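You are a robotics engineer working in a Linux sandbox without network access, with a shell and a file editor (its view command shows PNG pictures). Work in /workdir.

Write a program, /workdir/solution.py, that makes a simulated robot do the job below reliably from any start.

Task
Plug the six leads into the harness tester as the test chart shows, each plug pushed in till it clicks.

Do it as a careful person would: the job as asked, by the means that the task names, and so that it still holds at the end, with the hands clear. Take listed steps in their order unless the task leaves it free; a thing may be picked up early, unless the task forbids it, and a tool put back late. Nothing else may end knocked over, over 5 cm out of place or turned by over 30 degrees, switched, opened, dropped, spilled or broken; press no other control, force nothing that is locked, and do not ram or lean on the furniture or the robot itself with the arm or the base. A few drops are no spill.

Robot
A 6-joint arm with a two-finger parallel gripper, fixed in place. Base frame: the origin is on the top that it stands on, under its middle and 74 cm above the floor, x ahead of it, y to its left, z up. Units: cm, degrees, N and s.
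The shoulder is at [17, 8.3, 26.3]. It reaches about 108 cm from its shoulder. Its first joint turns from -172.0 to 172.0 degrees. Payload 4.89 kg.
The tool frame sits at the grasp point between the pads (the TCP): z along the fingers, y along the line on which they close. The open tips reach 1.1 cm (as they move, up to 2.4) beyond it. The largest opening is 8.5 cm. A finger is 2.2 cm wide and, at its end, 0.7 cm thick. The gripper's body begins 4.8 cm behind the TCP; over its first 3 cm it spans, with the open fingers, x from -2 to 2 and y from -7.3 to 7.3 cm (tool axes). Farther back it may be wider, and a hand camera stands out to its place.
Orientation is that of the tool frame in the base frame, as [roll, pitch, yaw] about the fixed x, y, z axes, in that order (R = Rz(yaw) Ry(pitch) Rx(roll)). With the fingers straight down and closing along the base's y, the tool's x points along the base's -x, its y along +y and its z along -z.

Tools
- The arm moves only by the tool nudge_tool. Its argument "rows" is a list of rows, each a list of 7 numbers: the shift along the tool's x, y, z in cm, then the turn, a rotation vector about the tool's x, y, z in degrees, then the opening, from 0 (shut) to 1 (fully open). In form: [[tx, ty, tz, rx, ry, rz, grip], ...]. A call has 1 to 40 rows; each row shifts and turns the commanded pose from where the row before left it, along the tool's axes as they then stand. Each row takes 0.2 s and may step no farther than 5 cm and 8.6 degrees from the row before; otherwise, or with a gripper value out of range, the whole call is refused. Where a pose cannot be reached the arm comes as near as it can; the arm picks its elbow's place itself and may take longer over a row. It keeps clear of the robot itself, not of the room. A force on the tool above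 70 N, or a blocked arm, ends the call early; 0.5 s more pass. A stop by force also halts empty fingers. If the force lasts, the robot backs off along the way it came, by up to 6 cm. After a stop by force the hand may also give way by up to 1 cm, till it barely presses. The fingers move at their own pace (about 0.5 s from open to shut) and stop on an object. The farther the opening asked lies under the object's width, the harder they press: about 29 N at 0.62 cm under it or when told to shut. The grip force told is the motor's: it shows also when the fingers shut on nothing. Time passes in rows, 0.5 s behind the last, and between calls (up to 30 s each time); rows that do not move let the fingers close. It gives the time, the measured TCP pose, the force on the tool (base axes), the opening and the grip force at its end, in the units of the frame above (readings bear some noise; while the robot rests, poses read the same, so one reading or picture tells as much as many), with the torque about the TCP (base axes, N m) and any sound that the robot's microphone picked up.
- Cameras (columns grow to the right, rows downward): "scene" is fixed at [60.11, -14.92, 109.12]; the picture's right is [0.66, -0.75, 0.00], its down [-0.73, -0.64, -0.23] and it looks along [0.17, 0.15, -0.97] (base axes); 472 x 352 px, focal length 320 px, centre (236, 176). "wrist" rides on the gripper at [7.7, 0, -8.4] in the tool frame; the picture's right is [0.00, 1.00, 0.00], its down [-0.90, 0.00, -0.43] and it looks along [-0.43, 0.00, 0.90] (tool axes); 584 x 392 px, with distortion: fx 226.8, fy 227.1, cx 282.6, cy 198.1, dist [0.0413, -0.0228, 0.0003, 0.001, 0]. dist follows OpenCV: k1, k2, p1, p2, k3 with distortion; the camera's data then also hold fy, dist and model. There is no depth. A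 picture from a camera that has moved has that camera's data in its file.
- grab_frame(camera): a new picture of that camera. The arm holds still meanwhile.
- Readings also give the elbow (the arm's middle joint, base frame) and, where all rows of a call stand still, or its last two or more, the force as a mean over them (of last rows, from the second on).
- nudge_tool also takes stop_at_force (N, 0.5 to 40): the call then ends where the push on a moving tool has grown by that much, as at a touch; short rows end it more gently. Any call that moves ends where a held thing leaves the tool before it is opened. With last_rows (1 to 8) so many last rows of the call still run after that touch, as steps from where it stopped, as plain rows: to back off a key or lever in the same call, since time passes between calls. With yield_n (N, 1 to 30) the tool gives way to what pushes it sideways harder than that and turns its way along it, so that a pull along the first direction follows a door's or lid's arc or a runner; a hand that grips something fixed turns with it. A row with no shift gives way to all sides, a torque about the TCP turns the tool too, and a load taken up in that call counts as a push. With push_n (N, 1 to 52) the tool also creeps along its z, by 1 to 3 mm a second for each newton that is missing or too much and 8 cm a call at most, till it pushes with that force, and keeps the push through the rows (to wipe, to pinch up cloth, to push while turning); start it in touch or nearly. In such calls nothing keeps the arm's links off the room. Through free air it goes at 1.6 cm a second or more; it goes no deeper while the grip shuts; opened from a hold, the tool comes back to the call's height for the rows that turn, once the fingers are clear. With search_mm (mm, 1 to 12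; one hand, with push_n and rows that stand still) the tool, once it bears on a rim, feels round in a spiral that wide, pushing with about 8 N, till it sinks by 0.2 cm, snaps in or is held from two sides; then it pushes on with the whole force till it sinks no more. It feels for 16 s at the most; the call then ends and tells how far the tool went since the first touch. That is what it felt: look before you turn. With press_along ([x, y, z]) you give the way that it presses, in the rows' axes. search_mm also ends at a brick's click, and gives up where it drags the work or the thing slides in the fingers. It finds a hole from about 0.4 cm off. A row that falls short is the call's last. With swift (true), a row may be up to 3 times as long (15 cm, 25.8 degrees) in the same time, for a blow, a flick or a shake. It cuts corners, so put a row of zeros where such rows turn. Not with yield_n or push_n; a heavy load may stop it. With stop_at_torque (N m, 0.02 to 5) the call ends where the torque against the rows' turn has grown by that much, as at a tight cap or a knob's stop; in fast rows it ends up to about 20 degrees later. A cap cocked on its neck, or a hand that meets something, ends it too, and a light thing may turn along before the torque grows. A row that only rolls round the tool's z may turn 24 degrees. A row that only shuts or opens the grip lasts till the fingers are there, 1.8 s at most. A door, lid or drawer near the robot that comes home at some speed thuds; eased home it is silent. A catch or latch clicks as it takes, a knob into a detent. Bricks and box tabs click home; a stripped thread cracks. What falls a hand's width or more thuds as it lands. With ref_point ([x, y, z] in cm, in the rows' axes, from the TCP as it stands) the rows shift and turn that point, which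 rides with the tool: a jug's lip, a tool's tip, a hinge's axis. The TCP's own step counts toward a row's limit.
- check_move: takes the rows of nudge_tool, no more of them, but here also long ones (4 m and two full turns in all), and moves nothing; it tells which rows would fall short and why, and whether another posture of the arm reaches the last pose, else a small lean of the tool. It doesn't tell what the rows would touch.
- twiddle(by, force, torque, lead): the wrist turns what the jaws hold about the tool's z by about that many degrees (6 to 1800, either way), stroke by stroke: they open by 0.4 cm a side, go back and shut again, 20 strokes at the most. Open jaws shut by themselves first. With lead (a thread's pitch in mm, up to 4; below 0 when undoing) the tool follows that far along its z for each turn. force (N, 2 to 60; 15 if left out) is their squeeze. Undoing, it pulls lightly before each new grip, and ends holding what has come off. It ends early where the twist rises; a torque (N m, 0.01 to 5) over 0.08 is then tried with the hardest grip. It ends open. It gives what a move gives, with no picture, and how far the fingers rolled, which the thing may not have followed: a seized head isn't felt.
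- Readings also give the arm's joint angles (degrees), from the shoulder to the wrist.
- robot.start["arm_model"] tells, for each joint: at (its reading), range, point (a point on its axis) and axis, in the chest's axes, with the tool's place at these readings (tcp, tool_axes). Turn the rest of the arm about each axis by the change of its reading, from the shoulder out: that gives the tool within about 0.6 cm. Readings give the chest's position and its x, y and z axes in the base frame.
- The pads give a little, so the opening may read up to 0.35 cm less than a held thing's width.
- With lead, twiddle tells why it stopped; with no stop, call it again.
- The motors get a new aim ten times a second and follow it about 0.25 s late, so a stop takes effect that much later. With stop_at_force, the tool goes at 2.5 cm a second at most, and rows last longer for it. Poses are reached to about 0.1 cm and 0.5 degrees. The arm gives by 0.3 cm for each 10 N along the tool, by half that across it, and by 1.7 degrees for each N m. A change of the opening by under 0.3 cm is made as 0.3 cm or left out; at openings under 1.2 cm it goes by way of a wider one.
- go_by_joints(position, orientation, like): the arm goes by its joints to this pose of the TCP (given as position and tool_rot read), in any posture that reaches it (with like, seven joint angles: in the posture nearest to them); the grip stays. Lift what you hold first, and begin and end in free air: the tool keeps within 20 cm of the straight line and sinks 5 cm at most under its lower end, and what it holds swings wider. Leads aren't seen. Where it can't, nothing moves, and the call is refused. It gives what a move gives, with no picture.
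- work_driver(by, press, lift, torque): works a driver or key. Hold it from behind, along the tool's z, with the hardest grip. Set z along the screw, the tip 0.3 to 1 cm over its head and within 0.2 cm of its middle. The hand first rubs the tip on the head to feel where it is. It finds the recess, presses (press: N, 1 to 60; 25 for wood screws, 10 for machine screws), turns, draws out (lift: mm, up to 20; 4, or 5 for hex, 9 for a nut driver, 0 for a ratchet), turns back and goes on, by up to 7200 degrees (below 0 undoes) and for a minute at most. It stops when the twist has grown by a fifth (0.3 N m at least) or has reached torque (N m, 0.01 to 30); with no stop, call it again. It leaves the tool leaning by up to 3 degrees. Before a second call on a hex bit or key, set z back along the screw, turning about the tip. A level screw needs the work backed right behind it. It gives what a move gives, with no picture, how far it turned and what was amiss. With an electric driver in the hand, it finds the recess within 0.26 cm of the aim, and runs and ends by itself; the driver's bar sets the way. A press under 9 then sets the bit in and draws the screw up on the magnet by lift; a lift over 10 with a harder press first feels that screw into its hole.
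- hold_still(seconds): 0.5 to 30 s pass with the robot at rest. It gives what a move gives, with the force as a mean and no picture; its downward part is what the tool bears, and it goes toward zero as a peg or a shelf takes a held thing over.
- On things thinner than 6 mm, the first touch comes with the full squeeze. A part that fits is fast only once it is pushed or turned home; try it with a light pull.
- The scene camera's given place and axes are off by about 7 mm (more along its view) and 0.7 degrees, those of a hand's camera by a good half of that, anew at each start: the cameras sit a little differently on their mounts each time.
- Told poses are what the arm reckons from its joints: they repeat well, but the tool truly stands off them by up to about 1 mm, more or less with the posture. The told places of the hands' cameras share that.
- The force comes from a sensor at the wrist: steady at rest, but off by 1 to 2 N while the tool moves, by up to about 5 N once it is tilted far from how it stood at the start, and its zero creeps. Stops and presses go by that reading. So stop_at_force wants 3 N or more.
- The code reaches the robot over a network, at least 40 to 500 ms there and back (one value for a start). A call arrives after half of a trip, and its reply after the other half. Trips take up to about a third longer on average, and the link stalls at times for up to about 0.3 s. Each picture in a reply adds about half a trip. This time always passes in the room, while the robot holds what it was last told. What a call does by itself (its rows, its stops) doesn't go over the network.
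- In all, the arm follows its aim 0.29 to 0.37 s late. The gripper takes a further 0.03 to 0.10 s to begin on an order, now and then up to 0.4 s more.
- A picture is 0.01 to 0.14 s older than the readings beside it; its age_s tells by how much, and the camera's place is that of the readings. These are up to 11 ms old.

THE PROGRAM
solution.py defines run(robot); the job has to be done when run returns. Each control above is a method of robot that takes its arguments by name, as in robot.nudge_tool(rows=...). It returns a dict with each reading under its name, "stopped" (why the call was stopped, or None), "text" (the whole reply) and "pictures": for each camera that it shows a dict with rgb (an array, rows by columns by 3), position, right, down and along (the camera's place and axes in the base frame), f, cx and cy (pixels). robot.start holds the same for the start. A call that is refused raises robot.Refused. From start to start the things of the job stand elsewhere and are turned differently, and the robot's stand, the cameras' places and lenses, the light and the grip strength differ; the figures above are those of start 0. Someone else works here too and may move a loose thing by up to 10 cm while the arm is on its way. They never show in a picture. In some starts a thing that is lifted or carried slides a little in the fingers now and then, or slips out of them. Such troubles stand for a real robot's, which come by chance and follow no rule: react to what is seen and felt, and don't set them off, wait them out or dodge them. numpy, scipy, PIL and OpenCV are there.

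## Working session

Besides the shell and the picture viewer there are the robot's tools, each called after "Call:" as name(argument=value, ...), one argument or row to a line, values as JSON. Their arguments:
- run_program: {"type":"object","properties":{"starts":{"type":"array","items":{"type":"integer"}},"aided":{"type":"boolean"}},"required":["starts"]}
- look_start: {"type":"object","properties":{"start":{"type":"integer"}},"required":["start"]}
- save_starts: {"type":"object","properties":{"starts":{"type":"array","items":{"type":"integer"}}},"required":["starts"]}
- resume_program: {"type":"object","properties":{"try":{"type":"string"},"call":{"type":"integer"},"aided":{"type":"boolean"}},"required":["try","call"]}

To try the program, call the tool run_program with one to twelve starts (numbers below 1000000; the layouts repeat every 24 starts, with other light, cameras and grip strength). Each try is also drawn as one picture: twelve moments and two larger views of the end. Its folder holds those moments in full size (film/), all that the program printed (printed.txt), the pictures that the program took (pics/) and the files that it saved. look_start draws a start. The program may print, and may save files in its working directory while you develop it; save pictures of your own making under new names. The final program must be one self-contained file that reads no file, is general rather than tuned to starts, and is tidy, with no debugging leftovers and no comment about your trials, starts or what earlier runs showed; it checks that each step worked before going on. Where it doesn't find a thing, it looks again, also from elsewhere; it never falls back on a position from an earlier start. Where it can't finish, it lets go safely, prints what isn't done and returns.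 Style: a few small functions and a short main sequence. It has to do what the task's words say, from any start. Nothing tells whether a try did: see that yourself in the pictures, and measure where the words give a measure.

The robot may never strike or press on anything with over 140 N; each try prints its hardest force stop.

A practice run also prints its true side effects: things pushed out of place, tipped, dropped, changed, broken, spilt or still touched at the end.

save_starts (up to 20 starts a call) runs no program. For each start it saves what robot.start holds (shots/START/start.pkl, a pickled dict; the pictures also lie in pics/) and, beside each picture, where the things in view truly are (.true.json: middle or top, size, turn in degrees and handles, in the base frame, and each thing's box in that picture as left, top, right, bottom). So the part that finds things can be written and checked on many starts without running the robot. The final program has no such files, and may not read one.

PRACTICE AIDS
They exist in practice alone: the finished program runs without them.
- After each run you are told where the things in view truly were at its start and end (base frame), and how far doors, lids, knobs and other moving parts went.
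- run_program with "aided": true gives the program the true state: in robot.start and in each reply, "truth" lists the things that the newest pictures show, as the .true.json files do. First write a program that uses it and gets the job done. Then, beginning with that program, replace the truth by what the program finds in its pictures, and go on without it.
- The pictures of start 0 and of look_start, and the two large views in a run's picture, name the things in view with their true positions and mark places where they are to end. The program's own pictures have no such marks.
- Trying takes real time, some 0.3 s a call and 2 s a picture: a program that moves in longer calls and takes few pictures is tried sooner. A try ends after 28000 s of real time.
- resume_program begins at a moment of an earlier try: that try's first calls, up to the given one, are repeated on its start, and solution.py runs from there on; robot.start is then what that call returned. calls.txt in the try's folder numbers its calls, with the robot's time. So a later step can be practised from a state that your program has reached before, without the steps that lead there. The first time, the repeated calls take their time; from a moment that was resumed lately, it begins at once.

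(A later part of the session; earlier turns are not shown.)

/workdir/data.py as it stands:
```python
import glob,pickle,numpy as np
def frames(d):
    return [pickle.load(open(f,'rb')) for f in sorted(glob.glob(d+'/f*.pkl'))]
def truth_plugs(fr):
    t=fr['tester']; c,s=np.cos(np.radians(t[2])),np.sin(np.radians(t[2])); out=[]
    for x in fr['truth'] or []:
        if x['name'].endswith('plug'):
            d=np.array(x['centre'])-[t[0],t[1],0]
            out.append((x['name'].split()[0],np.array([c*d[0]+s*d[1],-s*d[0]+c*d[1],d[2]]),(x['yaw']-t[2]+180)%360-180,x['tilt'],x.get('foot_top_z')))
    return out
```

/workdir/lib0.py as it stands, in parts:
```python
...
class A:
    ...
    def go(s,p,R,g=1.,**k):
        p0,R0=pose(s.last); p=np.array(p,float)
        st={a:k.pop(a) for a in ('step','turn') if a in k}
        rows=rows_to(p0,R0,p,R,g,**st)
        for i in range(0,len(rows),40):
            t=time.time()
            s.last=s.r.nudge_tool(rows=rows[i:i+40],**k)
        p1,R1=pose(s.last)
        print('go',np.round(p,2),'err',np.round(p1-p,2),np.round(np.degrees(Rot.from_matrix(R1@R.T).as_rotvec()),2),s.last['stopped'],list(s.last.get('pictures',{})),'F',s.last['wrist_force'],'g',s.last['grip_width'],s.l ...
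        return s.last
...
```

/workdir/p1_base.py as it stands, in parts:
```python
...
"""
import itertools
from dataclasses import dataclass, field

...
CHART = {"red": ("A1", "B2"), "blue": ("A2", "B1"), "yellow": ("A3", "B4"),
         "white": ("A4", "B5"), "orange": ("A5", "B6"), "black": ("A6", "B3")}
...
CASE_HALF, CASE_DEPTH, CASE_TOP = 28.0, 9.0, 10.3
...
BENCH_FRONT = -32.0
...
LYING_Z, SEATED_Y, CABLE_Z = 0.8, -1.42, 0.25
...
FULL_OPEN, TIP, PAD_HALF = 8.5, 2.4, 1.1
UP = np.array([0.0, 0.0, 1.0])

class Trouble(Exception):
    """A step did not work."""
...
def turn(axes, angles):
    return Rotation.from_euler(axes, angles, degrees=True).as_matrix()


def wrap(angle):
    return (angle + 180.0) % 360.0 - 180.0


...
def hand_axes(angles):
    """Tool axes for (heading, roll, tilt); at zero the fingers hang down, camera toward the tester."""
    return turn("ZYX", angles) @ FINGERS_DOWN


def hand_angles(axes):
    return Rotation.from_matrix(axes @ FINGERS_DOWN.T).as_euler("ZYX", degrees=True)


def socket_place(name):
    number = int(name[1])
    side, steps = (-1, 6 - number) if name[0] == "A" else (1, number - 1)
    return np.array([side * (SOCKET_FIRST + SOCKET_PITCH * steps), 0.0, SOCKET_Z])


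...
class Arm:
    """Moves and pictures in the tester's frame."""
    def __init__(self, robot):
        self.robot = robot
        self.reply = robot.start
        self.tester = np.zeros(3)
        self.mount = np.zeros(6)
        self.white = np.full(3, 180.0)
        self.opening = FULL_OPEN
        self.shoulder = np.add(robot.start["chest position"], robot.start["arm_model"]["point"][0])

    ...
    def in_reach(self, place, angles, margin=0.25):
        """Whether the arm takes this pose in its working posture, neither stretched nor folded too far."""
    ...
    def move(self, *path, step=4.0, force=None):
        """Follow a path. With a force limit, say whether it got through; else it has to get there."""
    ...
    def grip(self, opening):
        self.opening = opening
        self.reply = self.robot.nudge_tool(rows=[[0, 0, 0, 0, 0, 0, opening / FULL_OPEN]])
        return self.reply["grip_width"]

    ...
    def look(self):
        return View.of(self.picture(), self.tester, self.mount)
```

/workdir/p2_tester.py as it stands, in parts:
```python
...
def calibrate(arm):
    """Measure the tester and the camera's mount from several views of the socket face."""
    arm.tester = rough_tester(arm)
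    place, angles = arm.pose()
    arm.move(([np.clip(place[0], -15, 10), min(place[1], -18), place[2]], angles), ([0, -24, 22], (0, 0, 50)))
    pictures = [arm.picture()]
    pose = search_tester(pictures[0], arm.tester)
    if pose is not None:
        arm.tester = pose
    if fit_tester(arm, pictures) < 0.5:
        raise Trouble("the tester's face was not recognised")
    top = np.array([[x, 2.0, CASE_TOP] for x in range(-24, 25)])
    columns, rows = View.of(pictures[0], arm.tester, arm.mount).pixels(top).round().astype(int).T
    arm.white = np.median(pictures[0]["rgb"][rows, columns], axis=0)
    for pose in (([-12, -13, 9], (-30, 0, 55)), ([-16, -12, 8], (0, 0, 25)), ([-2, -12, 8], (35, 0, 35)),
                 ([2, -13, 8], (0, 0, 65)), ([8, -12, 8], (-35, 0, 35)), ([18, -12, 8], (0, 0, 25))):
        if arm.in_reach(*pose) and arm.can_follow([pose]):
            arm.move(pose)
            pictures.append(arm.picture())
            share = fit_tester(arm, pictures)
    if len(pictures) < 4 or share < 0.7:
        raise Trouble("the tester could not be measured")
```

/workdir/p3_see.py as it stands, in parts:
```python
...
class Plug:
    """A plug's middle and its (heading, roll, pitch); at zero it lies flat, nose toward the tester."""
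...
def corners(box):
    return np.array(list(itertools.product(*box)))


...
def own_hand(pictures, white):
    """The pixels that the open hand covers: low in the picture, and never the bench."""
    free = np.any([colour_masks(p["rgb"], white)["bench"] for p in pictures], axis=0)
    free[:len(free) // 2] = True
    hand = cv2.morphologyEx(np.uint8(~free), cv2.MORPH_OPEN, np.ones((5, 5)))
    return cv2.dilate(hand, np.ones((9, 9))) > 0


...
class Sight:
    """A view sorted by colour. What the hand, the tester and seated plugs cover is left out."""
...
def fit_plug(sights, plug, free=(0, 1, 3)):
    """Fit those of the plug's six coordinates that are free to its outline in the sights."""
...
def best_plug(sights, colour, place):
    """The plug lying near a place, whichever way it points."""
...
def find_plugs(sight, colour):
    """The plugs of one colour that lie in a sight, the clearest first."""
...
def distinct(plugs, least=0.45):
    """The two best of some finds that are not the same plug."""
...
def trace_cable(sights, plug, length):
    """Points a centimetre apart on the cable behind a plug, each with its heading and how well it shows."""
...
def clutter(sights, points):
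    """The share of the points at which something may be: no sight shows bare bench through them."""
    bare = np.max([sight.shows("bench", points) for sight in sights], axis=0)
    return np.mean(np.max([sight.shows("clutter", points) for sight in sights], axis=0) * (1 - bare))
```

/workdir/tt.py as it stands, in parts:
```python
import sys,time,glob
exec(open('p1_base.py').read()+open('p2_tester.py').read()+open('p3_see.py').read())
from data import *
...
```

View /workdir/tmp/a.png

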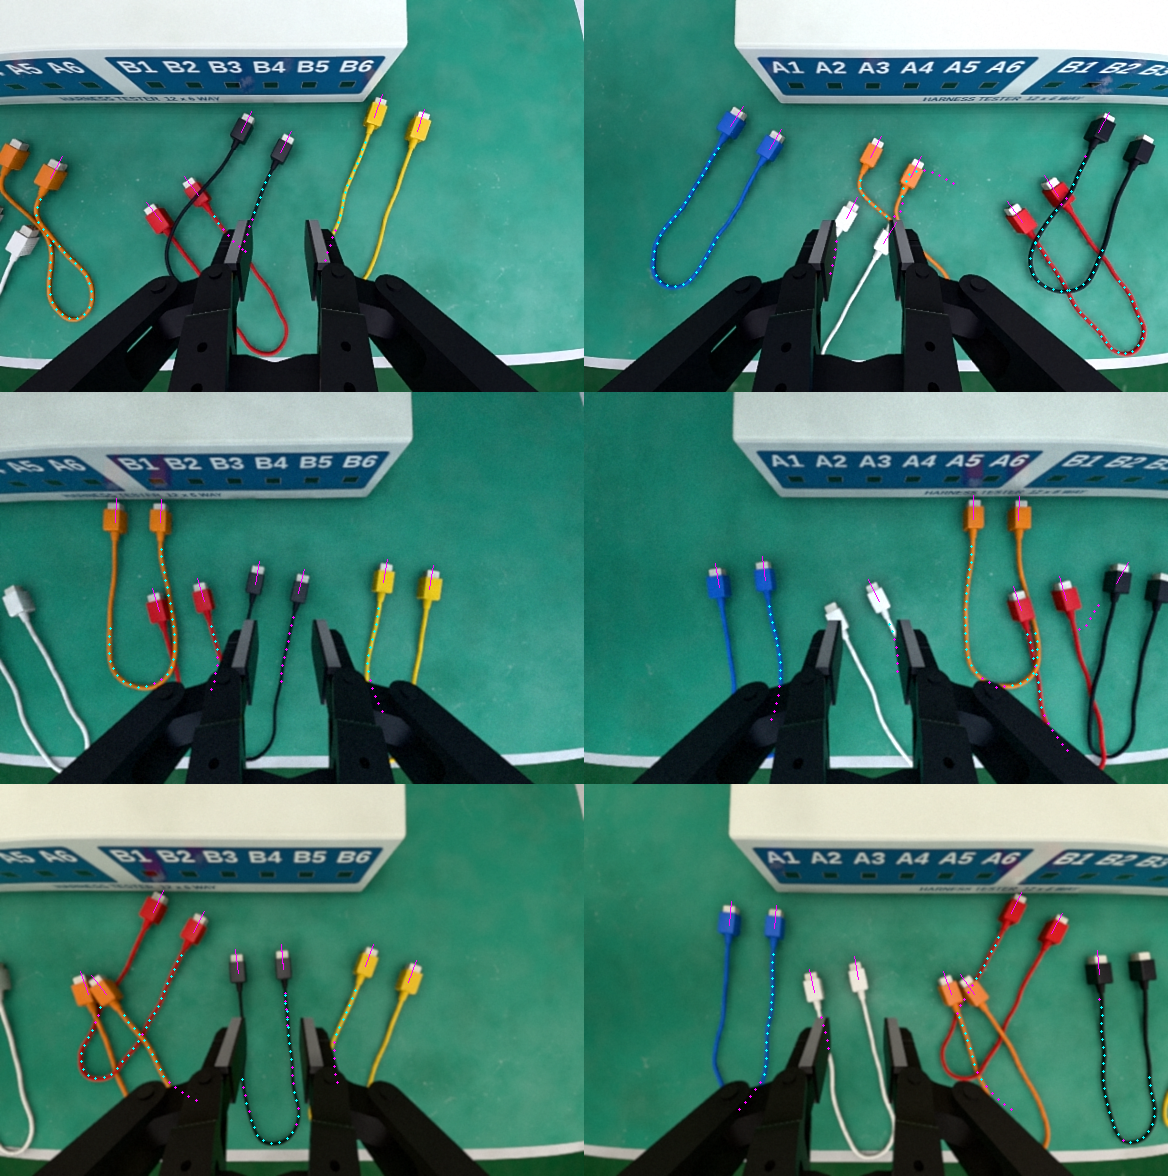

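```bash
cd /workdir; cat > p4_bench.py <<'E'
# ---------------------------------------------------------------- getting about and looking

def lattice(box, counts):
    return np.array(list(itertools.product(*(np.linspace(*side, count) for side, count in zip(box, counts)))))


def both_sides(points):
    return np.vstack([points, points * [1, -1, 1]])


@functools.lru_cache
def hand_points(opening):
    """Points that fill the fingers, their links, the gripper's body and the camera, in the tool frame."""
    gap = opening / 2
    tip = TIP - 1.3 * (opening / FULL_OPEN) ** 2.5
    boxes = (((-1.1, 1.1), (gap, gap + 0.75), (0.5, tip)), ((-1.1, 1.1), (gap, gap + 1.6), (-2, 0.5)),
             ((-1.9, 1.9), (0, min(gap + 3.5, 7.3)), (-4.8, -2)), ((-2, 2), (0, 7.3), (-7.8, -4.8)),
             ((-4, 4), (0, 6), (-22, -7.8)), ((4, 10.2), (0, 2.5), (-12, -6.5)))
    return both_sides(np.vstack([lattice(box, (3, 4, 4)) for box in boxes]))


class Bench:
    """The work place: what is plugged in, where the hand may go, and what the camera finds."""

    def __init__(self, arm):
        self.arm = arm
        self.seated = {}
        self.last_seen = {}

    def open_sockets(self, colour):
        return [name for name in CHART[colour] if name not in self.seated]

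    def is_free(self, place, angles, opening):
        """Whether the hand reaches this pose, clear of the bench, the tester, its chart and the seated plugs."""
        if not self.arm.in_reach(place, angles):
            return False
        points = place + hand_points(opening) @ hand_axes(angles).T
        boxes = [((-CASE_HALF - 0.6, -0.4, 0), (CASE_HALF + 0.6, 25, CASE_TOP + 0.6)), ((-18, 8, 0), (18, 25, 60))]
        boxes += [(socket_place(name) - [1.3, 5.0, 1.3], socket_place(name) + [1.3, 0, 1.3]) for name in self.seated]
        return points[:, 2].min() > 0 and not any(((points > low) & (points < high)).all(1).any() for low, high in boxes)

    def is_open_way(self, path, opening):
        """Whether the hand is free all along a path of poses."""
        for start, end in zip(path, path[1:]):
            start, end = np.concatenate(start), np.concatenate(end)
            count = int(max(np.linalg.norm((end - start)[:3]) / 2, abs(end - start)[3:].max() / 8)) + 2
            if not all(self.is_free(pose[:3], pose[3:], opening) for pose in np.linspace(start, end, count)[1:]):
                return False
        return True

    def travel(self, goal, opening):
        """Bring the empty hand to a pose above everything on the bench."""
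        start = self.arm.pose()
        for between in ([], [HUB], [raised(start, 8), HUB], [raised(start, 8), HUB, raised(goal, 8)]):
            if self.is_open_way([start, *between, goal], opening):
                self.arm.opening = opening
                return self.arm.move(*between, goal)
        raise Trouble("there is no way to a pose")

    def sight(self):
        return Sight(self.arm.look(), self.arm.white, self.arm.hand, self.seated)

    def look_from(self, camera):
        """A sight straight down from this camera place, or from the nearest one that the arm reaches."""
        inward = np.array([-camera[0], -18 - camera[1], 0]) / max(np.hypot(camera[0], 18 + camera[1]), 1)
        for step in range(0, 30, 2):
            for angles in ((0, 0, 25), (0, -15, 25), (0, 15, 25), (0, 0, 40)):
                pose = camera + step * inward - hand_axes(angles) @ CAMERA, angles
                if self.is_free(*pose, FULL_OPEN):
                    self.travel(pose, FULL_OPEN)
                    return self.sight()
        raise Trouble("there is no place to look from")

    def find(self, colour):
        """The loose plugs of one colour; looks from place to place till it has all of them."""
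        wanted, plugs = len(self.open_sockets(colour)), []
        near = self.last_seen.get(colour)
        places = ([] if near is None else [(near[0], min(near[1] - 3, -8), 27)]) + SURVEY
        for camera in places:
            sight = self.look_from(np.array(camera, float))
            plugs = distinct(plugs + find_plugs(sight, colour))[:wanted]
            if len(plugs) == wanted and plugs[-1].match > 0.68:
                break
        if not plugs:
            raise Trouble(f"no loose {colour} plug was found")
        self.last_seen[colour] = np.mean([plug.place for plug in plugs], axis=0)
        return plugs

    def survey(self):
        """All loose plugs that a sweep along the bench shows, by colour."""
        colours = [colour for colour in CHART if self.open_sockets(colour)]
        side = 1 if self.arm.pose()[0][0] < 0 else -1
        sights = [self.look_from(np.array(camera, float)) for camera in sorted(SURVEY[:3])[::side]]
        found = {colour: distinct(sum((find_plugs(sight, colour) for sight in sights), [])) for colour in colours}
        for colour, plugs in found.items():
            if plugs:
                self.last_seen[colour] = np.mean([plug.place for plug in plugs], axis=0)
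        return found, sights

    def inspect(self, plug):
        """Measure a plug from both of its sides; gives the plug and the two sights."""
        across = turn("z", plug.angles[0])[:, 0]
        above = np.array([plug.place[0], min(plug.place[1] - 2, -5), 20.0])
        sights = [self.look_from(above + side * 6.5 * across) for side in (1, -1)]
        flat = best_plug(sights, plug.colour, plug.place)
        leaning = fit_plug(sights, fit_plug(sights, flat, free=(0, 1, 2, 3)), free=range(6))
        lies_flat = abs(leaning.place[2] - LYING_Z) < 0.2 and abs(leaning.angles[1:]).max() < 6
        plug = flat if lies_flat else leaning
        if plug.match < 0.45:
            raise Trouble(f"the {plug.colour} plug is no longer there")
        return plug, sights


def raised(pose, height):
    return pose[0] + height * UP, pose[1]


E
cat > p5_handle.py <<'E'
# ---------------------------------------------------------------- gripping

@dataclass
class Grasp:
    """A pose of the hand with its opening and, where it takes a plug, the plug as it will lie between the pads."""
    place: np.ndarray
    angles: np.ndarray
    opening: float
    cost: float
    plug: Plug = None

    @property
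    def pose(self):
        return self.place, self.angles

    def carrying(self, place, heading=0.0):
        """The hand's pose that has the held plug level at this place."""
        change = turn("z", heading) @ self.plug.axes.T
        return place + change @ (self.place - self.plug.place), hand_angles(change @ hand_axes(self.angles))

    def finger_clutter(self, sights, inner):
        """How much lies where the fingers come down and shut, from a distance off the middle outward."""
        space = both_sides(lattice(((-1.3, 1.3), (inner, self.opening / 2 + 0.85), (-1.5, TIP - 0.1)), (8, 4, 6)))
        points = self.place + space @ hand_axes(self.angles).T
        low = points[:, 2] < 1.3
        return clutter(sights, points[low]) + clutter(sights, points[~low]) if low.any() else clutter(sights, points)


def plug_grasp(plug, skew, roll, tilt, front, lift):
    """Fingers on both sides of a plug, their front edge so far before its middle and their tips so high."""
    plug = Plug(plug.colour, plug.place, plug.angles + [skew, 0, 0])
    axes = hand_axes((0, roll, tilt))
    opening = round(2.75 + 0.04 * abs(skew), 2)
    tips = corners(((-PAD_HALF, PAD_HALF), (-opening / 2 - 0.5, opening / 2 + 0.5), (TIP, TIP))) @ axes.T
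    place = np.array([0, front - tips[:, 1].max(), lift - LYING_Z - tips[:, 2].min()])
    place[0] = -(place @ axes[:, 1]) / axes[0, 1]
    return Grasp(plug.points(place), hand_angles(plug.axes @ axes), opening, 0.0, plug)


def plan_plug_grasp(bench, plug, sights, socket):
    """The best grasp in which a plug can go into its socket, or None."""
    seat = socket_place(socket) + [0, SEATED_Y + 0.5, 0]
    for roll in (0, -9, 9):
        tilts = [tilt for tilt in ((12, 20, 30, 45) if roll == 0 else (10, 15))
                 if bench.arm.in_reach(*plug_grasp(plug, 0, roll, tilt, 1.0, 0.2).carrying(seat))]
        if tilts:
            break
    options = []
    for tilt, skew, front, lift in itertools.product(tilts, (0, -15, 15, -28, 28), (1.05, 0.5), (0.2, 0.5)):
        grasp = plug_grasp(plug, skew, roll, tilt, front, lift)
        if bench.is_open_way([raised(grasp.pose, 6), grasp.pose], grasp.opening):
            grasp.cost = (0.002 * abs(tilt - 22) + 0.008 * abs(skew) + 0.1 * (1.05 - front) + 0.15 * (lift - 0.2)
                          + 3 * grasp.finger_clutter(sights, 1.25 + 0.02 * abs(skew)))
            options.append(grasp)
    return min(options, key=lambda grasp: grasp.cost, default=None)


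def cable_grasps(bench, trail, sights, aim, spread):
    """Pinches on a traced cable, the best first: near the aimed step of the trail and with room for the fingers."""
    options = []
    for step, (point, heading, seen) in enumerate(trail):
        if seen < 0.6 or abs(step - aim) > spread:
            continue
        for side, skew, tilt in itertools.product((0, 180), (0, -25, 25), (5, 25, 45)):
            angles = np.array([wrap(heading + side + skew), 0.0, tilt])
            axes = hand_axes(angles)
            lowest = TIP * axes[:, 2] - PAD_HALF * axes[:, 0]
            back = turn("z", angles[0]) @ [0, -PAD_HALF * (1 - tilt / 60), 0]
            grasp = Grasp(point * [1, 1, 0] + back + 0.06 * UP - lowest, angles, 1.6 + 0.03 * abs(skew), 0.0)
            if bench.is_free(*grasp.pose, grasp.opening) and bench.is_free(*raised(grasp.pose, 6), grasp.opening):
                grasp.cost = (0.2 * abs(step - aim) / spread + 0.003 * tilt + 0.004 * abs(skew) + 0.001 * abs(angles[0])
                              + 3 * grasp.finger_clutter(sights, 0.5 + 0.02 * abs(skew)))
                options.append((grasp, point))
    return sorted(options, key=lambda option: option[0].cost)


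def take(bench, grasp):
    """Come down on a grasp and shut the fingers; gives the width of what they hold."""
    arm = bench.arm
    bench.travel(raised(grasp.pose, max(SAFE_Z - grasp.place[2], 2)), grasp.opening)
    arm.move(raised(grasp.pose, 2.5))
    if not arm.move(grasp.pose, step=0.4, force=8):
        if arm.pose()[0][2] > grasp.place[2] + 0.4:
            raise Trouble("the fingers came down on something")
        arm.shift(0.12 * UP)
    return arm.grip(0.0)


def let_go(bench, opening=2.8):
    """Open the fingers a little and rise clear."""
    arm = bench.arm
    if arm.opening < opening:
        arm.grip(opening)
    place, angles = arm.pose()
    if place[2] < SAFE_Z + 2:
        back = 1.0 if place[1] > -5 else 0.0
        arm.move((place + [0, -back, 3], angles), ([place[0], place[1] - 2 * back, SAFE_Z + 3], angles))


# ---------------------------------------------------------------- the steps of the job

def draw_back(bench, plugs):
    """Pinch the bend of a loose lead and draw the lead toward the front of the bench."""
    middle = np.mean([plug.place for plug in plugs], axis=0)
    bend = middle - 17 * np.mean([plug.axes[:, 1] for plug in plugs], axis=0)
    sights = [bench.look_from(np.array([*((middle + 2 * bend) / 3)[:2], 27.0]) + [side, -2, 0]) for side in (-4, 4)]
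    trails = [trace_cable(sights, best_plug(sights, plug.colour, plug.place), 27) for plug in plugs]
    options = sum((cable_grasps(bench, trail, sights, 19, 7) for trail in trails), [])
    for grasp, point in sorted(options, key=lambda option: option[0].cost):
        shift = np.array([np.clip(middle[0], -30, 26), BENCH_FRONT - 1.5, point[2]]) - point
        path = [raised(grasp.pose, 0.6), raised((grasp.place + shift, grasp.angles), 0.6)]
        if bench.is_open_way(path, 0.0):
            break
    else:
        raise Trouble(f"the {plugs[0].colour} cable cannot be pinched")
    log("draw", plugs[0].colour, point.round(1), grasp.angles.round(), round(grasp.cost, 2), shift.round(1))
    width = take(bench, grasp)
    log("width", width)
    if not 0.1 < width < 0.7:
        raise Trouble(f"the {plugs[0].colour} cable was missed")
    bench.arm.move(*path, step=1.5)
    bench.arm.shift(-0.4 * UP)
    let_go(bench, 1.6)
    bench.last_seen[plugs[0].colour] = middle + shift * [0.5, 1, 0]


def choose_end(plugs, sockets):
    """The left plug belongs in the A socket; of two loose plugs, the one that spreads the lead more goes first."""
    if len(sockets) == 1 or len(plugs) == 1:
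        return plugs[0], min(sockets, key=lambda name: abs(socket_place(name)[0] - plugs[0].place[0]))
    right = sum(plug.axes[:, 0] for plug in plugs) + [0.3, 0, 0]
    left, right = sorted(plugs, key=lambda plug: plug.place @ right)
    spreads = [abs(socket_place(name)[0] - other.place[0]) for name, other in zip(sockets, (right, left))]
    return (left, sockets[0]) if spreads[0] > spreads[1] else (right, sockets[1])


def carry(bench, grasp, socket, first):
    """Lift the held plug and bring it before its socket."""
    arm, mouth, start = bench.arm, socket_place(socket), grasp.plug.place
    height, lane = (6.5, min(start[1], -15)) if first else (8.0, -9)
    path = [raised(arm.pose(), height - start[2]), grasp.carrying(np.array([mouth[0], lane, height])),
            grasp.carrying(mouth + [0, -5, 1.2]), grasp.carrying(mouth + [0, -3.0, 0])]
    if not arm.move(*path, step=1.0, force=10):
        raise Trouble("the lead was caught or dropped on the way: " + arm.reply["stopped"])


def push_home(bench, grasp, socket):
    """Push the plug into its socket till it clicks, trying a little beside the aim where it does not enter."""
    arm, mouth = bench.arm, socket_place(socket)
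    for x, z in ((0, 0), (0, -0.18), (0, 0.18), (-0.18, 0), (0.18, 0), (0, -0.36), (0, 0.36)):
        arm.move(grasp.carrying(mouth + [x, -2.9, z]), step=0.5)
        arm.move(grasp.carrying(mouth + [x, SEATED_Y + 0.7, z]), step=0.15, force=20)
        depth = arm.pose()[0][1] - grasp.carrying(mouth + [0, SEATED_Y, 0])[0][1]
        log("push", socket, x, z, round(depth, 2), arm.reply["wrist_force"], arm.reply["grip_width"], "snap" in arm.reply["text"])
        if "snap" in arm.reply["text"]:
            return
    arm.move(grasp.carrying(mouth + [0, -4, 0]), step=0.5)
    raise Trouble(f"the plug did not click into {socket}")


def plug_in(bench, colour):
    """Put one more plug of a lead into its socket."""
    sockets = bench.open_sockets(colour)
    plug, socket = choose_end(bench.find(colour), sockets)
    plug, sights = bench.inspect(plug)
    log("plug", colour, socket, plug.place.round(2), plug.angles.round(1), round(plug.match, 2), truth_near(bench, plug))
    grasp = plan_plug_grasp(bench, plug, sights, socket)
    if grasp is None:
        raise Trouble(f"the {colour} plug cannot be gripped")
    width = take(bench, grasp)
    log("grasp", grasp.angles.round(1), round(grasp.cost, 2), width)
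    bench.arm.look()
    if not 1.75 < width < 2.15:
        raise Trouble(f"the {colour} plug is not square in the fingers")
    carry(bench, grasp, socket, len(sockets) == 2)
    bench.arm.look()
    log("held", truth_near(bench, Plug(colour, socket_place(socket) + [0, -3, 0], np.zeros(3))))
    push_home(bench, grasp, socket)
    bench.seated[socket] = colour
    let_go(bench)


E
python - <<'E'
s=open('p1_base.py').read()
s=s.replace("import itertools\nfrom dataclasses import dataclass, field","import functools\nimport itertools\nfrom dataclasses import dataclass")
s=s.replace("UP = np.array([0.0, 0.0, 1.0])","""CAMERA = np.array([7.7, 0.0, -8.4])
UP = np.array([0.0, 0.0, 1.0])

# Getting about: a height clear of all leads, a pose that every other is reached from, and places to look from.
SAFE_Z = 8.5
HUB = (np.array([0.0, -20.0, 14.0]), np.array([0.0, 0.0, 25.0]))
SURVEY = [(0, -19, 28), (-23, -19, 28), (23, -19, 28), (12, -27, 28), (-12, -27, 28), (-36, -10, 28), (36, -10, 28),
          (-12, -8, 22), (12, -8, 22)]""")
s=s.replace("        self.white = np.full(3, 180.0)\n","        self.white = np.full(3, 180.0)\n        self.hand = None\n")
open('p1_base.py','w').write(s)
s=open('p2_tester.py').read()
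s=s.replace('''        raise Trouble("the tester could not be measured")
''','''        raise Trouble("the tester could not be measured")
    arm.hand = own_hand(pictures, arm.white)
    arm.move(HUB)
''')
open('p2_tester.py','w').write(s)
E
cat > dev.py <<'E'
# ---------------------------------------------------------------- dev only
import pickle, time, traceback
np.set_printoptions(suppress=True, linewidth=200)
LOG = open('log.txt', 'w')
class Proxy:
    def __init__(s, robot):
        s._r = robot; s.start = robot.start; s.Refused = robot.Refused; s.n = 0; s.truth = None; s.arm = None; s.calls = 0; s.bench = None
        global PROXY; PROXY = s
    def __getattr__(s, name):
        f = getattr(s._r, name)
        def call(**k):
            r = f(**k); s.calls += 1
            if name == 'grab_frame':
                s.n += 1; s.truth = r.get('truth'); a = s.arm; pic = dict(r['pictures'][k['camera']])
                pic['rgb'] = cv2.imencode('.png', pic['rgb'])[1]
                pickle.dump(dict(pic=pic, truth=s.truth, tester=a.tester, mount=a.mount, white=a.white, seated=dict(s.bench.seated) if s.bench else {},
                                 reply={x: a.reply[x] for x in ('position', 'tool_rot', 'grip_width', 'clock')}, call=s.calls), open(f'f{s.n:03d}.pkl', 'wb'))
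            elif r.get('stopped') and 'grown' not in r['stopped']: log('  stopped:', r['stopped'][:150])
            return r
        return call
_init = Arm.__init__
def _init2(self, robot):
    robot = Proxy(robot); _init(self, robot); robot.arm = self
Arm.__init__ = _init2
_binit = Bench.__init__
def _binit2(self, arm):
    _binit(self, arm); arm.robot.bench = self
    pickle.dump((arm.tester, arm.mount, arm.white, arm.hand), open('calib.pkl', 'wb'))
Bench.__init__ = _binit2
T0 = time.time()
def log(*a):
    LOG.write(f"[c{PROXY.calls} f{PROXY.n} t{PROXY.arm.reply['clock']:.0f} w{time.time()-T0:.0f}] " + ' '.join(map(str, a)) + '\n'); LOG.flush()
def truth_near(bench, plug):
    t = bench.arm.tester; out = []
    for x in PROXY.truth or []:
        if x['name'] == plug.colour + ' plug':
            p = turn('z', -t[2]) @ (np.array(x['centre']) - [t[0], t[1], 0])
            out.append((np.linalg.norm(p - plug.place), f"TRUE d{(p - plug.place).round(2)} yaw {wrap(x['yaw'] - t[2]):.0f} tilt {x['tilt']} z {x.get('foot_top_z')}"))
    return min(out)[1] if out else ''


E
sed -i "s/^def frames(d):/def frames(d):\n    import cv2\n    fs=[pickle.load(open(f,'rb')) for f in sorted(glob.glob(d+'\/f*.pkl'))]\n    for f in fs:\n        if f['pic']['rgb'].ndim<3: f['pic']['rgb']=cv2.imdecode(f['pic']['rgb'],1)\n    return fs\ndef frames_old(d):/" data.py
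cat > main_a.py <<'E'
def run(robot):
    arm = Arm(robot)
    calibrate(arm)
    bench = Bench(arm)
    found, sights = bench.survey()
    for colour, plugs in found.items():
        log(colour, [(p.place.round(1), p.angles[0].round(), round(p.match, 2)) for p in plugs])
    for colour, plugs in sorted(found.items(), key=lambda item: item[1][0].place[0]):
        if max(p.place[1] for p in plugs) > -12:
            try:
                draw_back(bench, plugs)
            except Trouble as trouble:
                log("TROUBLE", trouble); let_go(bench)
    found, sights = bench.survey()
    for colour, plugs in found.items():
        log(colour, [(p.place.round(1), p.angles[0].round(), round(p.match, 2)) for p in plugs])
    for colour in ("white", "orange", "red", "black", "yellow", "blue"):
        for _ in range(3):
            if bench.open_sockets(colour):
                try:
                    plug_in(bench, colour)
                except Trouble as trouble:
                    log("TROUBLE", trouble); let_go(bench)
    log(bench.seated)
    bench.survey()
E
cat > build.sh <<'E'
#!/bin/bash
cd /workdir; cat p1_base.py p2_tester.py p3_see.py p4_bench.py p5_handle.py dev.py ${1:-main_a.py} > solution.py; python -m py_compile solution.py; python -m pyflakes solution.py 2>/dev/null
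E
chmod +x build.sh; ./build.sh; df -h /workdir | tail -1
```

```text
/dev/vda        252G  1.7G   80G   3% /
```

Call:
run_program(
  starts=[0],
  aided=true,
)

```text
start 0: the program ran to its end; ended at 821 s after 356 calls; force stops 0; side effects: none; picture: runs/012_start0/film.png
truly, at the start (base frame, cm): red lead middle [87.7, 4.2, 0.3]; red plug middle [79.6, 13.5, 0.8], turned 27.0 degrees; red plug middle [84.5, 16.2, 0.8], turned 28.0 degrees; blue lead middle [45.6, -8.7, 0.3]; blue plug middle [44.7, 3.7, 0.8], turned -9.0 degrees; blue plug middle [50.3, 2.8, 0.8], turned -9.0 degrees; yellow lead middle [100.0, -0.8, 0.3]; yellow plug middle [102.4, 11.4, 0.8], turned -24.0 degrees; yellow plug middle [107.5, 9.1, 0.8], turned -24.0 degrees; white lead middle [62.9, -6.7, 0.3]; white plug middle [57.2, 4.3, 0.8], turned 14.0 degrees; white plug middle [62.7, 5.7, 0.8], turned 14.0 degrees; orange lead middle [68.0, 1.7, 0.3]; orange plug middle [67.0, 14.6, 0.8], turned -28.0 degrees; orange plug middle [72.0, 11.9, 0.8], turned -28.0 degrees; black lead middle [90.7, -3.2, 0.4]
truly, at the end (base frame, cm): red lead middle [71.3, 4.6, 1.2]; red plug middle [82.4, 8.4, 0.9], turned -62.0 degrees; red plug middle [83.4, 5.8, 0.9], turned -91.0 degrees; blue lead middle [67.7, 7.6, 2.8]; blue plug middle [55.7, 18.1, 4.6], turned 0.0 degrees; blue plug middle [79.5, 18.1, 4.6], turned 0.0 degrees; yellow lead middle [76.0, 9.7, 2.8]; yellow plug middle [59.9, 18.1, 4.5], turned 1.0 degrees; yellow plug middle [92.1, 18.1, 4.6], turned 0.0 degrees; white lead middle [80.4, 10.1, 2.6]; white plug middle [64.1, 18.1, 4.6], turned 0.0 degrees; white plug middle [96.3, 18.1, 4.6], turned 0.0 degrees; orange lead middle [84.7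, 10.0, 2.9]; orange plug middle [68.3, 18.1, 4.6], turned 0.0 degrees; orange plug middle [100.5, 18.1, 4.6], turned 0.0 degrees; black lead middle [79.0, 6.0, 1.8]
```

```bash
cd /workdir
cat runs/012_start0/log.txt; du -sh runs/012_start0
```

```text
[c27 f10 t42 w28] red [(array([ 8.4, -3.3,  0.8]), np.float64(27.0), np.float64(0.87)), (array([ 3.4, -6.1,  0.8]), np.float64(30.0), np.float64(0.86))]
[c27 f10 t42 w28] blue [(array([-31.4, -15.8,   0.8]), np.float64(-8.0), np.float64(0.88)), (array([-25.8, -16.7,   0.8]), np.float64(-9.0), np.float64(0.88))]
[c27 f10 t42 w28] yellow [(array([ 31.5, -10.4,   0.8]), np.float64(-24.0), np.float64(0.88)), (array([26.5, -8.1,  0.8]), np.float64(-25.0), np.float64(0.88))]
[c27 f10 t42 w28] white [(array([-13.5, -13.7,   0.8]), np.float64(15.0), np.float64(0.95)), (array([-18.8, -15. ,   0.8]), np.float64(15.0), np.float64(0.94))]
[c27 f10 t42 w28] orange [(array([-4.1, -7.5,  0.8]), np.float64(-27.0), np.float64(0.84)), (array([-9. , -4.9,  0.8]), np.float64(-28.0), np.float64(0.84))]
[c27 f10 t42 w28] black [(array([ 22.3, -13. ,   0.8]), np.float64(-18.0), np.float64(0.88)), (array([14.2, -9.4,  0.8]), np.float64(-9.0), np.float64(0.79))]
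[c31 f12 t58 w34] draw orange [-10.3 -23.5   0.2] [29.  0.  5.] 0.29 [  3.8 -10.    0. ]
[c35 f12 t73 w40] width 0.68
[c43 f14 t85 w47] draw red [ 16.6 -18.4   0.2] [19.  0.  5.] 0.22 [-10.7 -15.1   0. ]
[c47 f14 t94 w49] width 0.36
[c55 f16 t107 w57] TROUBLE the black cable cannot be pinched
[c59 f18 t112 w60] draw yellow [ 24.6 -26.1   0.2] [-49.   0.  25.] 0.44 [ 1.4 -7.4  0. ]
[c63 f18 t122 w62] width 0.29
[c73 f21 t138 w76] red [(array([  5.1, -16.5,   0.8]), np.float64(-0.0), np.float64(0.73))]
[c73 f21 t138 w76] blue [(array([-25.8, -16.7,   0.8]), np.float64(-9.0), np.float64(0.88)), (array([-31.3, -15.8,   0.8]), np.float64(-8.0), np.float64(0.88))]
[c73 f21 t138 w76] yellow [(array([ 32.2, -17.3,   0.8]), np.float64(-16.0), np.float64(0.88)), (array([ 25.8, -12.8,   0.8]), np.float64(-13.0), np.float64(0.88))]
[c73 f21 t138 w76] white [(array([-14.5, -24.2,   0.8]), np.float64(18.0), np.float64(0.72))]
[c73 f21 t138 w76] orange [(array([ -4.2, -16.3,   0.8]), np.float64(-12.0), np.float64(0.85)), (array([-11.1, -15.6,   0.8]), np.float64(-7.0), np.float64(0.81))]
[c73 f21 t138 w76] black [(array([ 17.5, -19.8,   0.8]), np.float64(-26.0), np.float64(0.82)), (array([  7. , -18.4,   0.8]), np.float64(-15.0), np.float64(0.75))]
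[c79 f24 t154 w82] plug white B5 [-11.82 -24.72   0.8 ] [31.9  0.   0. ] 0.8 TRUE d[-0.06  0.08 -0.  ] yaw 31 tilt 90 z [0.0, 1.6]
[c83 f24 t164 w84] grasp [59.9  0.  45. ] 0.37 2.08
[c86 f25 t187 w103] TROUBLE the arm fell short of a pose
[c94 f28 t200 w110] plug white B5 [11.94 -6.07  0.8 ] [-8.3  0.   0. ] 0.91 TRUE d[-0.13  0.04 -0.  ] yaw -8 tilt 90 z [0.0, 1.6]
[c98 f28 t208 w112] grasp [-8.3  0.  20. ] 0.02 1.92
[c101 f30 t222 w126] held TRUE d[ 0.01  0.07 -0.15] yaw 0 tilt 91 z [3.7, 5.4]
[c103 f30 t228 w130] push B5 0 0 0.08 [-3.4, -13.3, 0.1] 1.89 True
[c111 f33 t240 w136] plug white A4 [ -6.46 -26.92   0.8 ] [95.1  0.   0. ] 0.92 TRUE d[-0.01  0.07 -0.  ] yaw 95 tilt 90 z [0.0, 1.6]
[c115 f33 t250 w139] grasp [95.1  0.  20. ] 0.02 1.89
[c118 f35 t265 w151] held TRUE d[0.11 0.15 0.05] yaw 0 tilt 90 z [3.8, 5.5]
[c120 f35 t267 w154]   stopped: stopped in row 16: the force on the tool changed by as much as was asked; the commanded pose now lies on the row's line, as far along as the tool got
[c120 f35 t271 w154] push A4 0 0 -0.05 [-0.4, -1.9, -1.1] 1.92 True
[c128 f38 t282 w160] plug orange B6 [ -6.74 -12.07   0.8 ] [24.4  0.   0. ] 0.84 TRUE d[-0.04  0.03 -0.  ] yaw 25 tilt 90 z [0.0, 1.6]
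[c132 f38 t290 w162] grasp [ 9.4 -9.  15. ] 0.17 2.0
[c136 f40 t313 w182] held TRUE d[-0.09  0.07 -0.05] yaw 2 tilt 90 z [3.7, 5.4]
[c138 f40 t318 w186] push B6 0 0 -0.09 [-2.6, -17.2, 1.8] 2.0 True
[c146 f43 t331 w191] plug orange A5 [  0.09 -18.69   1.02] [59.1 -1.  -4.3] 0.85 TRUE d[-0.07  0.05 -0.12] yaw 59 tilt 86 z [-0.1, 1.9]
[c150 f43 t342 w194] grasp [74.1 -1.   7.7] 0.17 1.92
[c153 f45 t354 w205] held TRUE d[ 0.01 -0.05 -0.25] yaw 0 tilt 90 z [3.6, 5.3]
[c155 f45 t360 w208] push A5 0 0 0.14 [0.0, -14.2, -0.5] 1.92 True
[c169 f51 t384 w221] plug red A1 [  3.63 -15.76   1.11] [-2.   0.4 -0.6] 0.74 TRUE d[-0.21  0.12 -0.31] yaw 0 tilt 90 z [0.0, 1.6]
[c172 f51 t389 w223]   stopped: stopped in row 7: the force on the tool changed by as much as was asked; the commanded pose now lies on the row's line, as far along as the tool got
[c172 f51 t392 w223] TROUBLE the fingers came down on something
[c183 f56 t410 w234] plug red A1 [  3.63 -15.76   1.1 ] [-2.3 -0.5  0.2] 0.74 TRUE d[-0.21  0.12 -0.3 ] yaw 0 tilt 90 z [0.0, 1.6]
[c187 f56 t419 w236] grasp [-30.3  -0.5  30.2] 1.78 0.0
[c188 f57 t419 w237] TROUBLE the red plug is not square in the fingers
[c196 f60 t432 w244] plug red A1 [  4.43 -15.59   1.31] [-5.1  2.7  7.6] 0.74 TRUE d[-0.31  0.05 -0.51] yaw -1 tilt 90 z [0.0, 1.6]
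[c200 f60 t442 w246] grasp [-33.1   2.7  37.6] 0.76 0.0
[c201 f61 t442 w247] TROUBLE the red plug is not square in the fingers
[c209 f64 t453 w253] plug black A6 [  9.15 -17.62   0.8 ] [-8.  0.  0.] 0.77 
[c213 f64 t462 w256] grasp [20.  0. 20.] 1.07 1.92
[c216 f66 t477 w269] held 
[c218 f66 t483 w273] push A6 0 0 0.15 [-3.1, -15.9, 2.2] 1.89 True
[c226 f69 t495 w279] plug black B3 [ 13.98 -22.27   0.91] [-76.4  -7.5   3.6] 0.82 
[c230 f69 t506 w281] grasp [-76.4  -7.5  23.6] 0.0 2.0
[c233 f71 t518 w293] held 
[c235 f71 t520 w296]   stopped: stopped in row 14: the force on the tool changed by as much as was asked; the commanded pose now lies on the row's line, as far along as the tool got
[c235 f71 t524 w296] push B3 0 0 -0.62 [-0.2, -2.2, 0.8] 1.96 False
[c237 f71 t525 w300]   stopped: stopped in row 13: the force on the tool changed by as much as was asked; the commanded pose now lies on the row's line, as far along as the tool got
[c237 f71 t529 w300] push B3 0 -0.18 -0.7 [-0.3, -1.9, -1.4] 1.96 False
[c239 f71 t530 w303]   stopped: stopped in row 13: the force on the tool changed by as much as was asked; the commanded pose now lies on the row's line, as far along as the tool got
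[c239 f71 t534 w303] push B3 0 0.18 -0.6 [-0.2, -2.6, -1.5] 1.96 False
[c241 f71 t535 w306]   stopped: stopped in row 15: the force on the tool changed by as much as was asked; the commanded pose now lies on the row's line, as far along as the tool got
[c241 f71 t539 w306] push B3 -0.18 0 -0.55 [-0.4, -2.7, 0.8] 1.92 False
[c243 f71 t541 w309]   stopped: stopped in row 12: the force on the tool changed by as much as was asked; the commanded pose now lies on the row's line, as far along as the tool got
[c243 f71 t544 w309] push B3 0.18 0 -0.7 [-0.5, -1.7, -1.3] 1.92 False
[c245 f71 t545 w313]   stopped: stopped in row 13: the force on the tool changed by as much as was asked; the commanded pose now lies on the row's line, as far along as the tool got
[c245 f71 t549 w313] push B3 0 -0.36 -0.74 [0.2, -2.2, -1.1] 1.92 False
[c247 f71 t550 w316]   stopped: stopped in row 13: the force on the tool changed by as much as was asked; the commanded pose now lies on the row's line, as far along as the tool got
[c247 f71 t554 w316] push B3 0 0.36 -0.75 [0.1, -2.6, -1.2] 1.92 False
[c248 f71 t556 w318] TROUBLE the plug did not click into B3
[c256 f74 t567 w324] plug black B3 [14.09 -3.89  1.13] [-28.3  -7.3 -15.5] 0.77 
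[c260 f74 t576 w326] grasp [-13.3  -7.3  14.5] 0.23 2.0
[c263 f76 t586 w337] held 
[c265 f76 t588 w340]   stopped: stopped in row 14: the force on the tool changed by as much as was asked; the commanded pose now lies on the row's line, as far along as the tool got
[c265 f76 t591 w340] push B3 0 0 -0.61 [-0.1, -2.5, -2.0] 1.96 False
[c267 f76 t593 w344]   stopped: stopped in row 14: the force on the tool changed by as much as was asked; the commanded pose now lies on the row's line, as far along as the tool got
[c267 f76 t596 w344] push B3 0 -0.18 -0.66 [-1.2, -1.1, -0.4] 1.96 False
[c269 f76 t598 w348]   stopped: stopped in row 13: the force on the tool changed by as much as was asked; the commanded pose now lies on the row's line, as far along as the tool got
[c269 f76 t601 w348] push B3 0 0.18 -0.75 [-0.2, -2.0, -1.1] 1.96 False
[c271 f76 t603 w352]   stopped: stopped in row 13: the force on the tool changed by as much as was asked; the commanded pose now lies on the row's line, as far along as the tool got
[c271 f76 t606 w352] push B3 -0.18 0 -0.75 [0.1, -2.2, -0.9] 1.96 False
[c273 f76 t608 w356]   stopped: stopped in row 14: the force on the tool changed by as much as was asked; the commanded pose now lies on the row's line, as far along as the tool got
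[c273 f76 t611 w356] push B3 0.18 0 -0.65 [-2.7, -3.0, -0.9] 1.96 False
[c275 f76 t613 w360]   stopped: stopped in row 13: the force on the tool changed by as much as was asked; the commanded pose now lies on the row's line, as far along as the tool got
[c275 f76 t616 w360] push B3 0 -0.36 -0.76 [-0.3, -2.6, -1.5] 1.96 False
[c277 f76 t618 w365]   stopped: stopped in row 13: the force on the tool changed by as much as was asked; the commanded pose now lies on the row's line, as far along as the tool got
[c277 f76 t621 w365] push B3 0 0.36 -0.76 [-0.5, -2.0, -1.0] 1.92 False
[c278 f76 t623 w366] TROUBLE the plug did not click into B3
[c286 f79 t634 w374] plug yellow A3 [ 25.67 -12.86   1.16] [-12.9   1.8  -1.5] 0.89 TRUE d[-0.05  0.14 -0.36] yaw -12 tilt 90 z [0.0, 1.6]
[c290 f79 t643 w377] grasp [-27.9   1.8  28.5] 0.14 1.92
[c294 f81 t669 w399] held TRUE d[ 0.01  0.25 -0.25] yaw 0 tilt 91 z [3.6, 5.3]
[c296 f81 t671 w403]   stopped: stopped in row 13: the force on the tool changed by as much as was asked; the commanded pose now lies on the row's line, as far along as the tool got
[c296 f81 t675 w403] push A3 0 0 -0.29 [-1.7, 4.7, 0.2] 1.89 True
[c304 f84 t688 w409] plug yellow B4 [ 11.08 -20.78   0.8 ] [-79.8   0.    0. ] 0.9 TRUE d[-0.06  0.05 -0.  ] yaw -80 tilt 90 z [0.0, 1.6]
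[c308 f84 t698 w413] grasp [-79.8   0.   20. ] 0.06 1.92
[c311 f86 t711 w429] held TRUE d[ 0.01 -0.13 -0.05] yaw 0 tilt 90 z [3.8, 5.4]
[c313 f86 t717 w436] push B4 0 0 0.16 [-4.7, -14.0, -2.0] 1.89 True
[c321 f89 t730 w444] plug blue B1 [-25.75 -16.71   0.8 ] [-9.6  0.   0. ] 0.87 TRUE d[-0.03  0.06 -0.  ] yaw -9 tilt 90 z [0.0, 1.6]
[c325 f89 t740 w447] grasp [-9.6  0.  20. ] 0.03 1.89
[c329 f91 t762 w466] held TRUE d[ 0.01  0.06 -0.15] yaw 0 tilt 90 z [3.7, 5.3]
[c331 f91 t768 w470] push B1 0 0 0.07 [-4.2, -19.4, 0.0] 1.89 True
[c339 f94 t780 w478] plug blue A2 [-21.87 -18.65   0.8 ] [80.1  0.   0. ] 0.88 TRUE d[-0.11  0.1  -0.  ] yaw 80 tilt 90 z [0.0, 1.6]
[c343 f94 t791 w481] grasp [80.1  0.  20. ] 0.02 1.92
[c346 f96 t802 w494] held TRUE d[ 0.01 -0.05  0.15] yaw 1 tilt 91 z [3.9, 5.6]
[c348 f96 t804 w498]   stopped: stopped in row 15: the force on the tool changed by as much as was asked; the commanded pose now lies on the row's line, as far along as the tool got
[c348 f96 t808 w498] push A2 0 0 0.01 [0.2, -2.7, -4.4] 1.92 True
[c350 f96 t811 w500] {'B5': 'white', 'A4': 'white', 'B6': 'orange', 'A5': 'orange', 'A6': 'black', 'A3': 'yellow', 'B4': 'yellow', 'B1': 'blue', 'A2': 'blue'}
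67M	runs/012_start0
```

View /workdir/runs/012_start0/film.png

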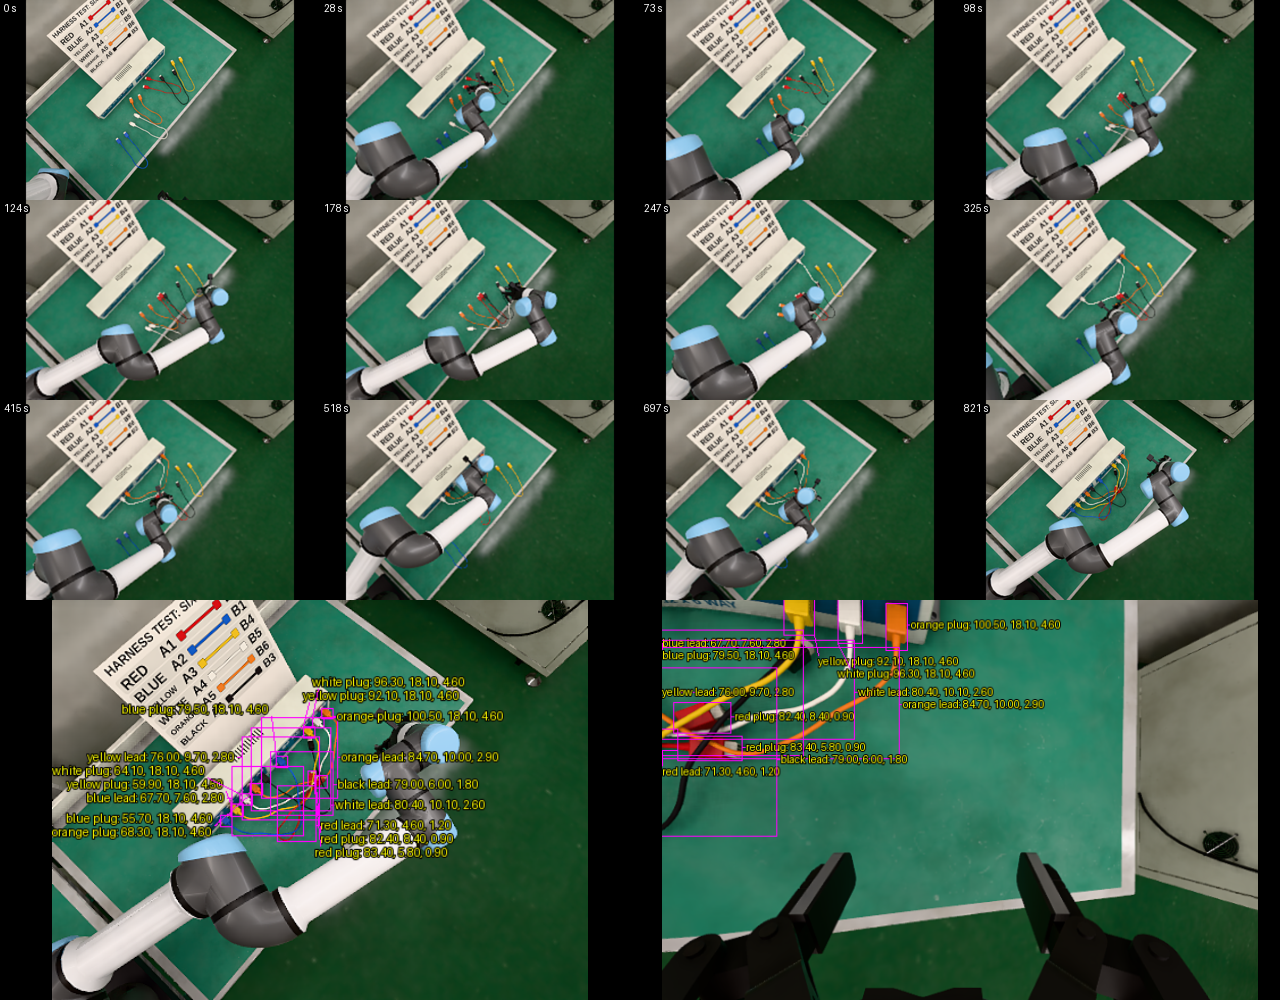

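```bash
cd /workdir; cat > vf.py <<'E'
import sys,pickle,cv2,numpy as np
d=sys.argv[1]; ims=[]
def load(d,n):
    f=pickle.load(open(f'{d}/f{int(n):03d}.pkl','rb'))
    if f['pic']['rgb'].ndim<3: f['pic']['rgb']=cv2.imdecode(f['pic']['rgb'],1)
    return f
if __name__=='__main__':
    for n in sys.argv[2:]:
        z=n.endswith('z'); n=n.rstrip('z')
        im=load(d,n)['pic']['rgb'][...,::-1].copy()
        if z: im=cv2.resize(im[130:326,140:432],(584,392),interpolation=cv2.INTER_CUBIC)
        im=cv2.resize(im,(584,392))
        cv2.putText(im,n,(5,20),0,.7,(255,0,255),2); ims.append(im)
    k=2 if len(ims)<=6 else 3
    while len(ims)%k: ims.append(ims[0]*0)
    cv2.imwrite('tmp/a.png',np.vstack([np.hstack(ims[i:i+k]) for i in range(0,len(ims),k)]))
E
python vf.py runs/012_start0 8 12 14 16 19 20 21 43 50
```

```text
(no output)
```

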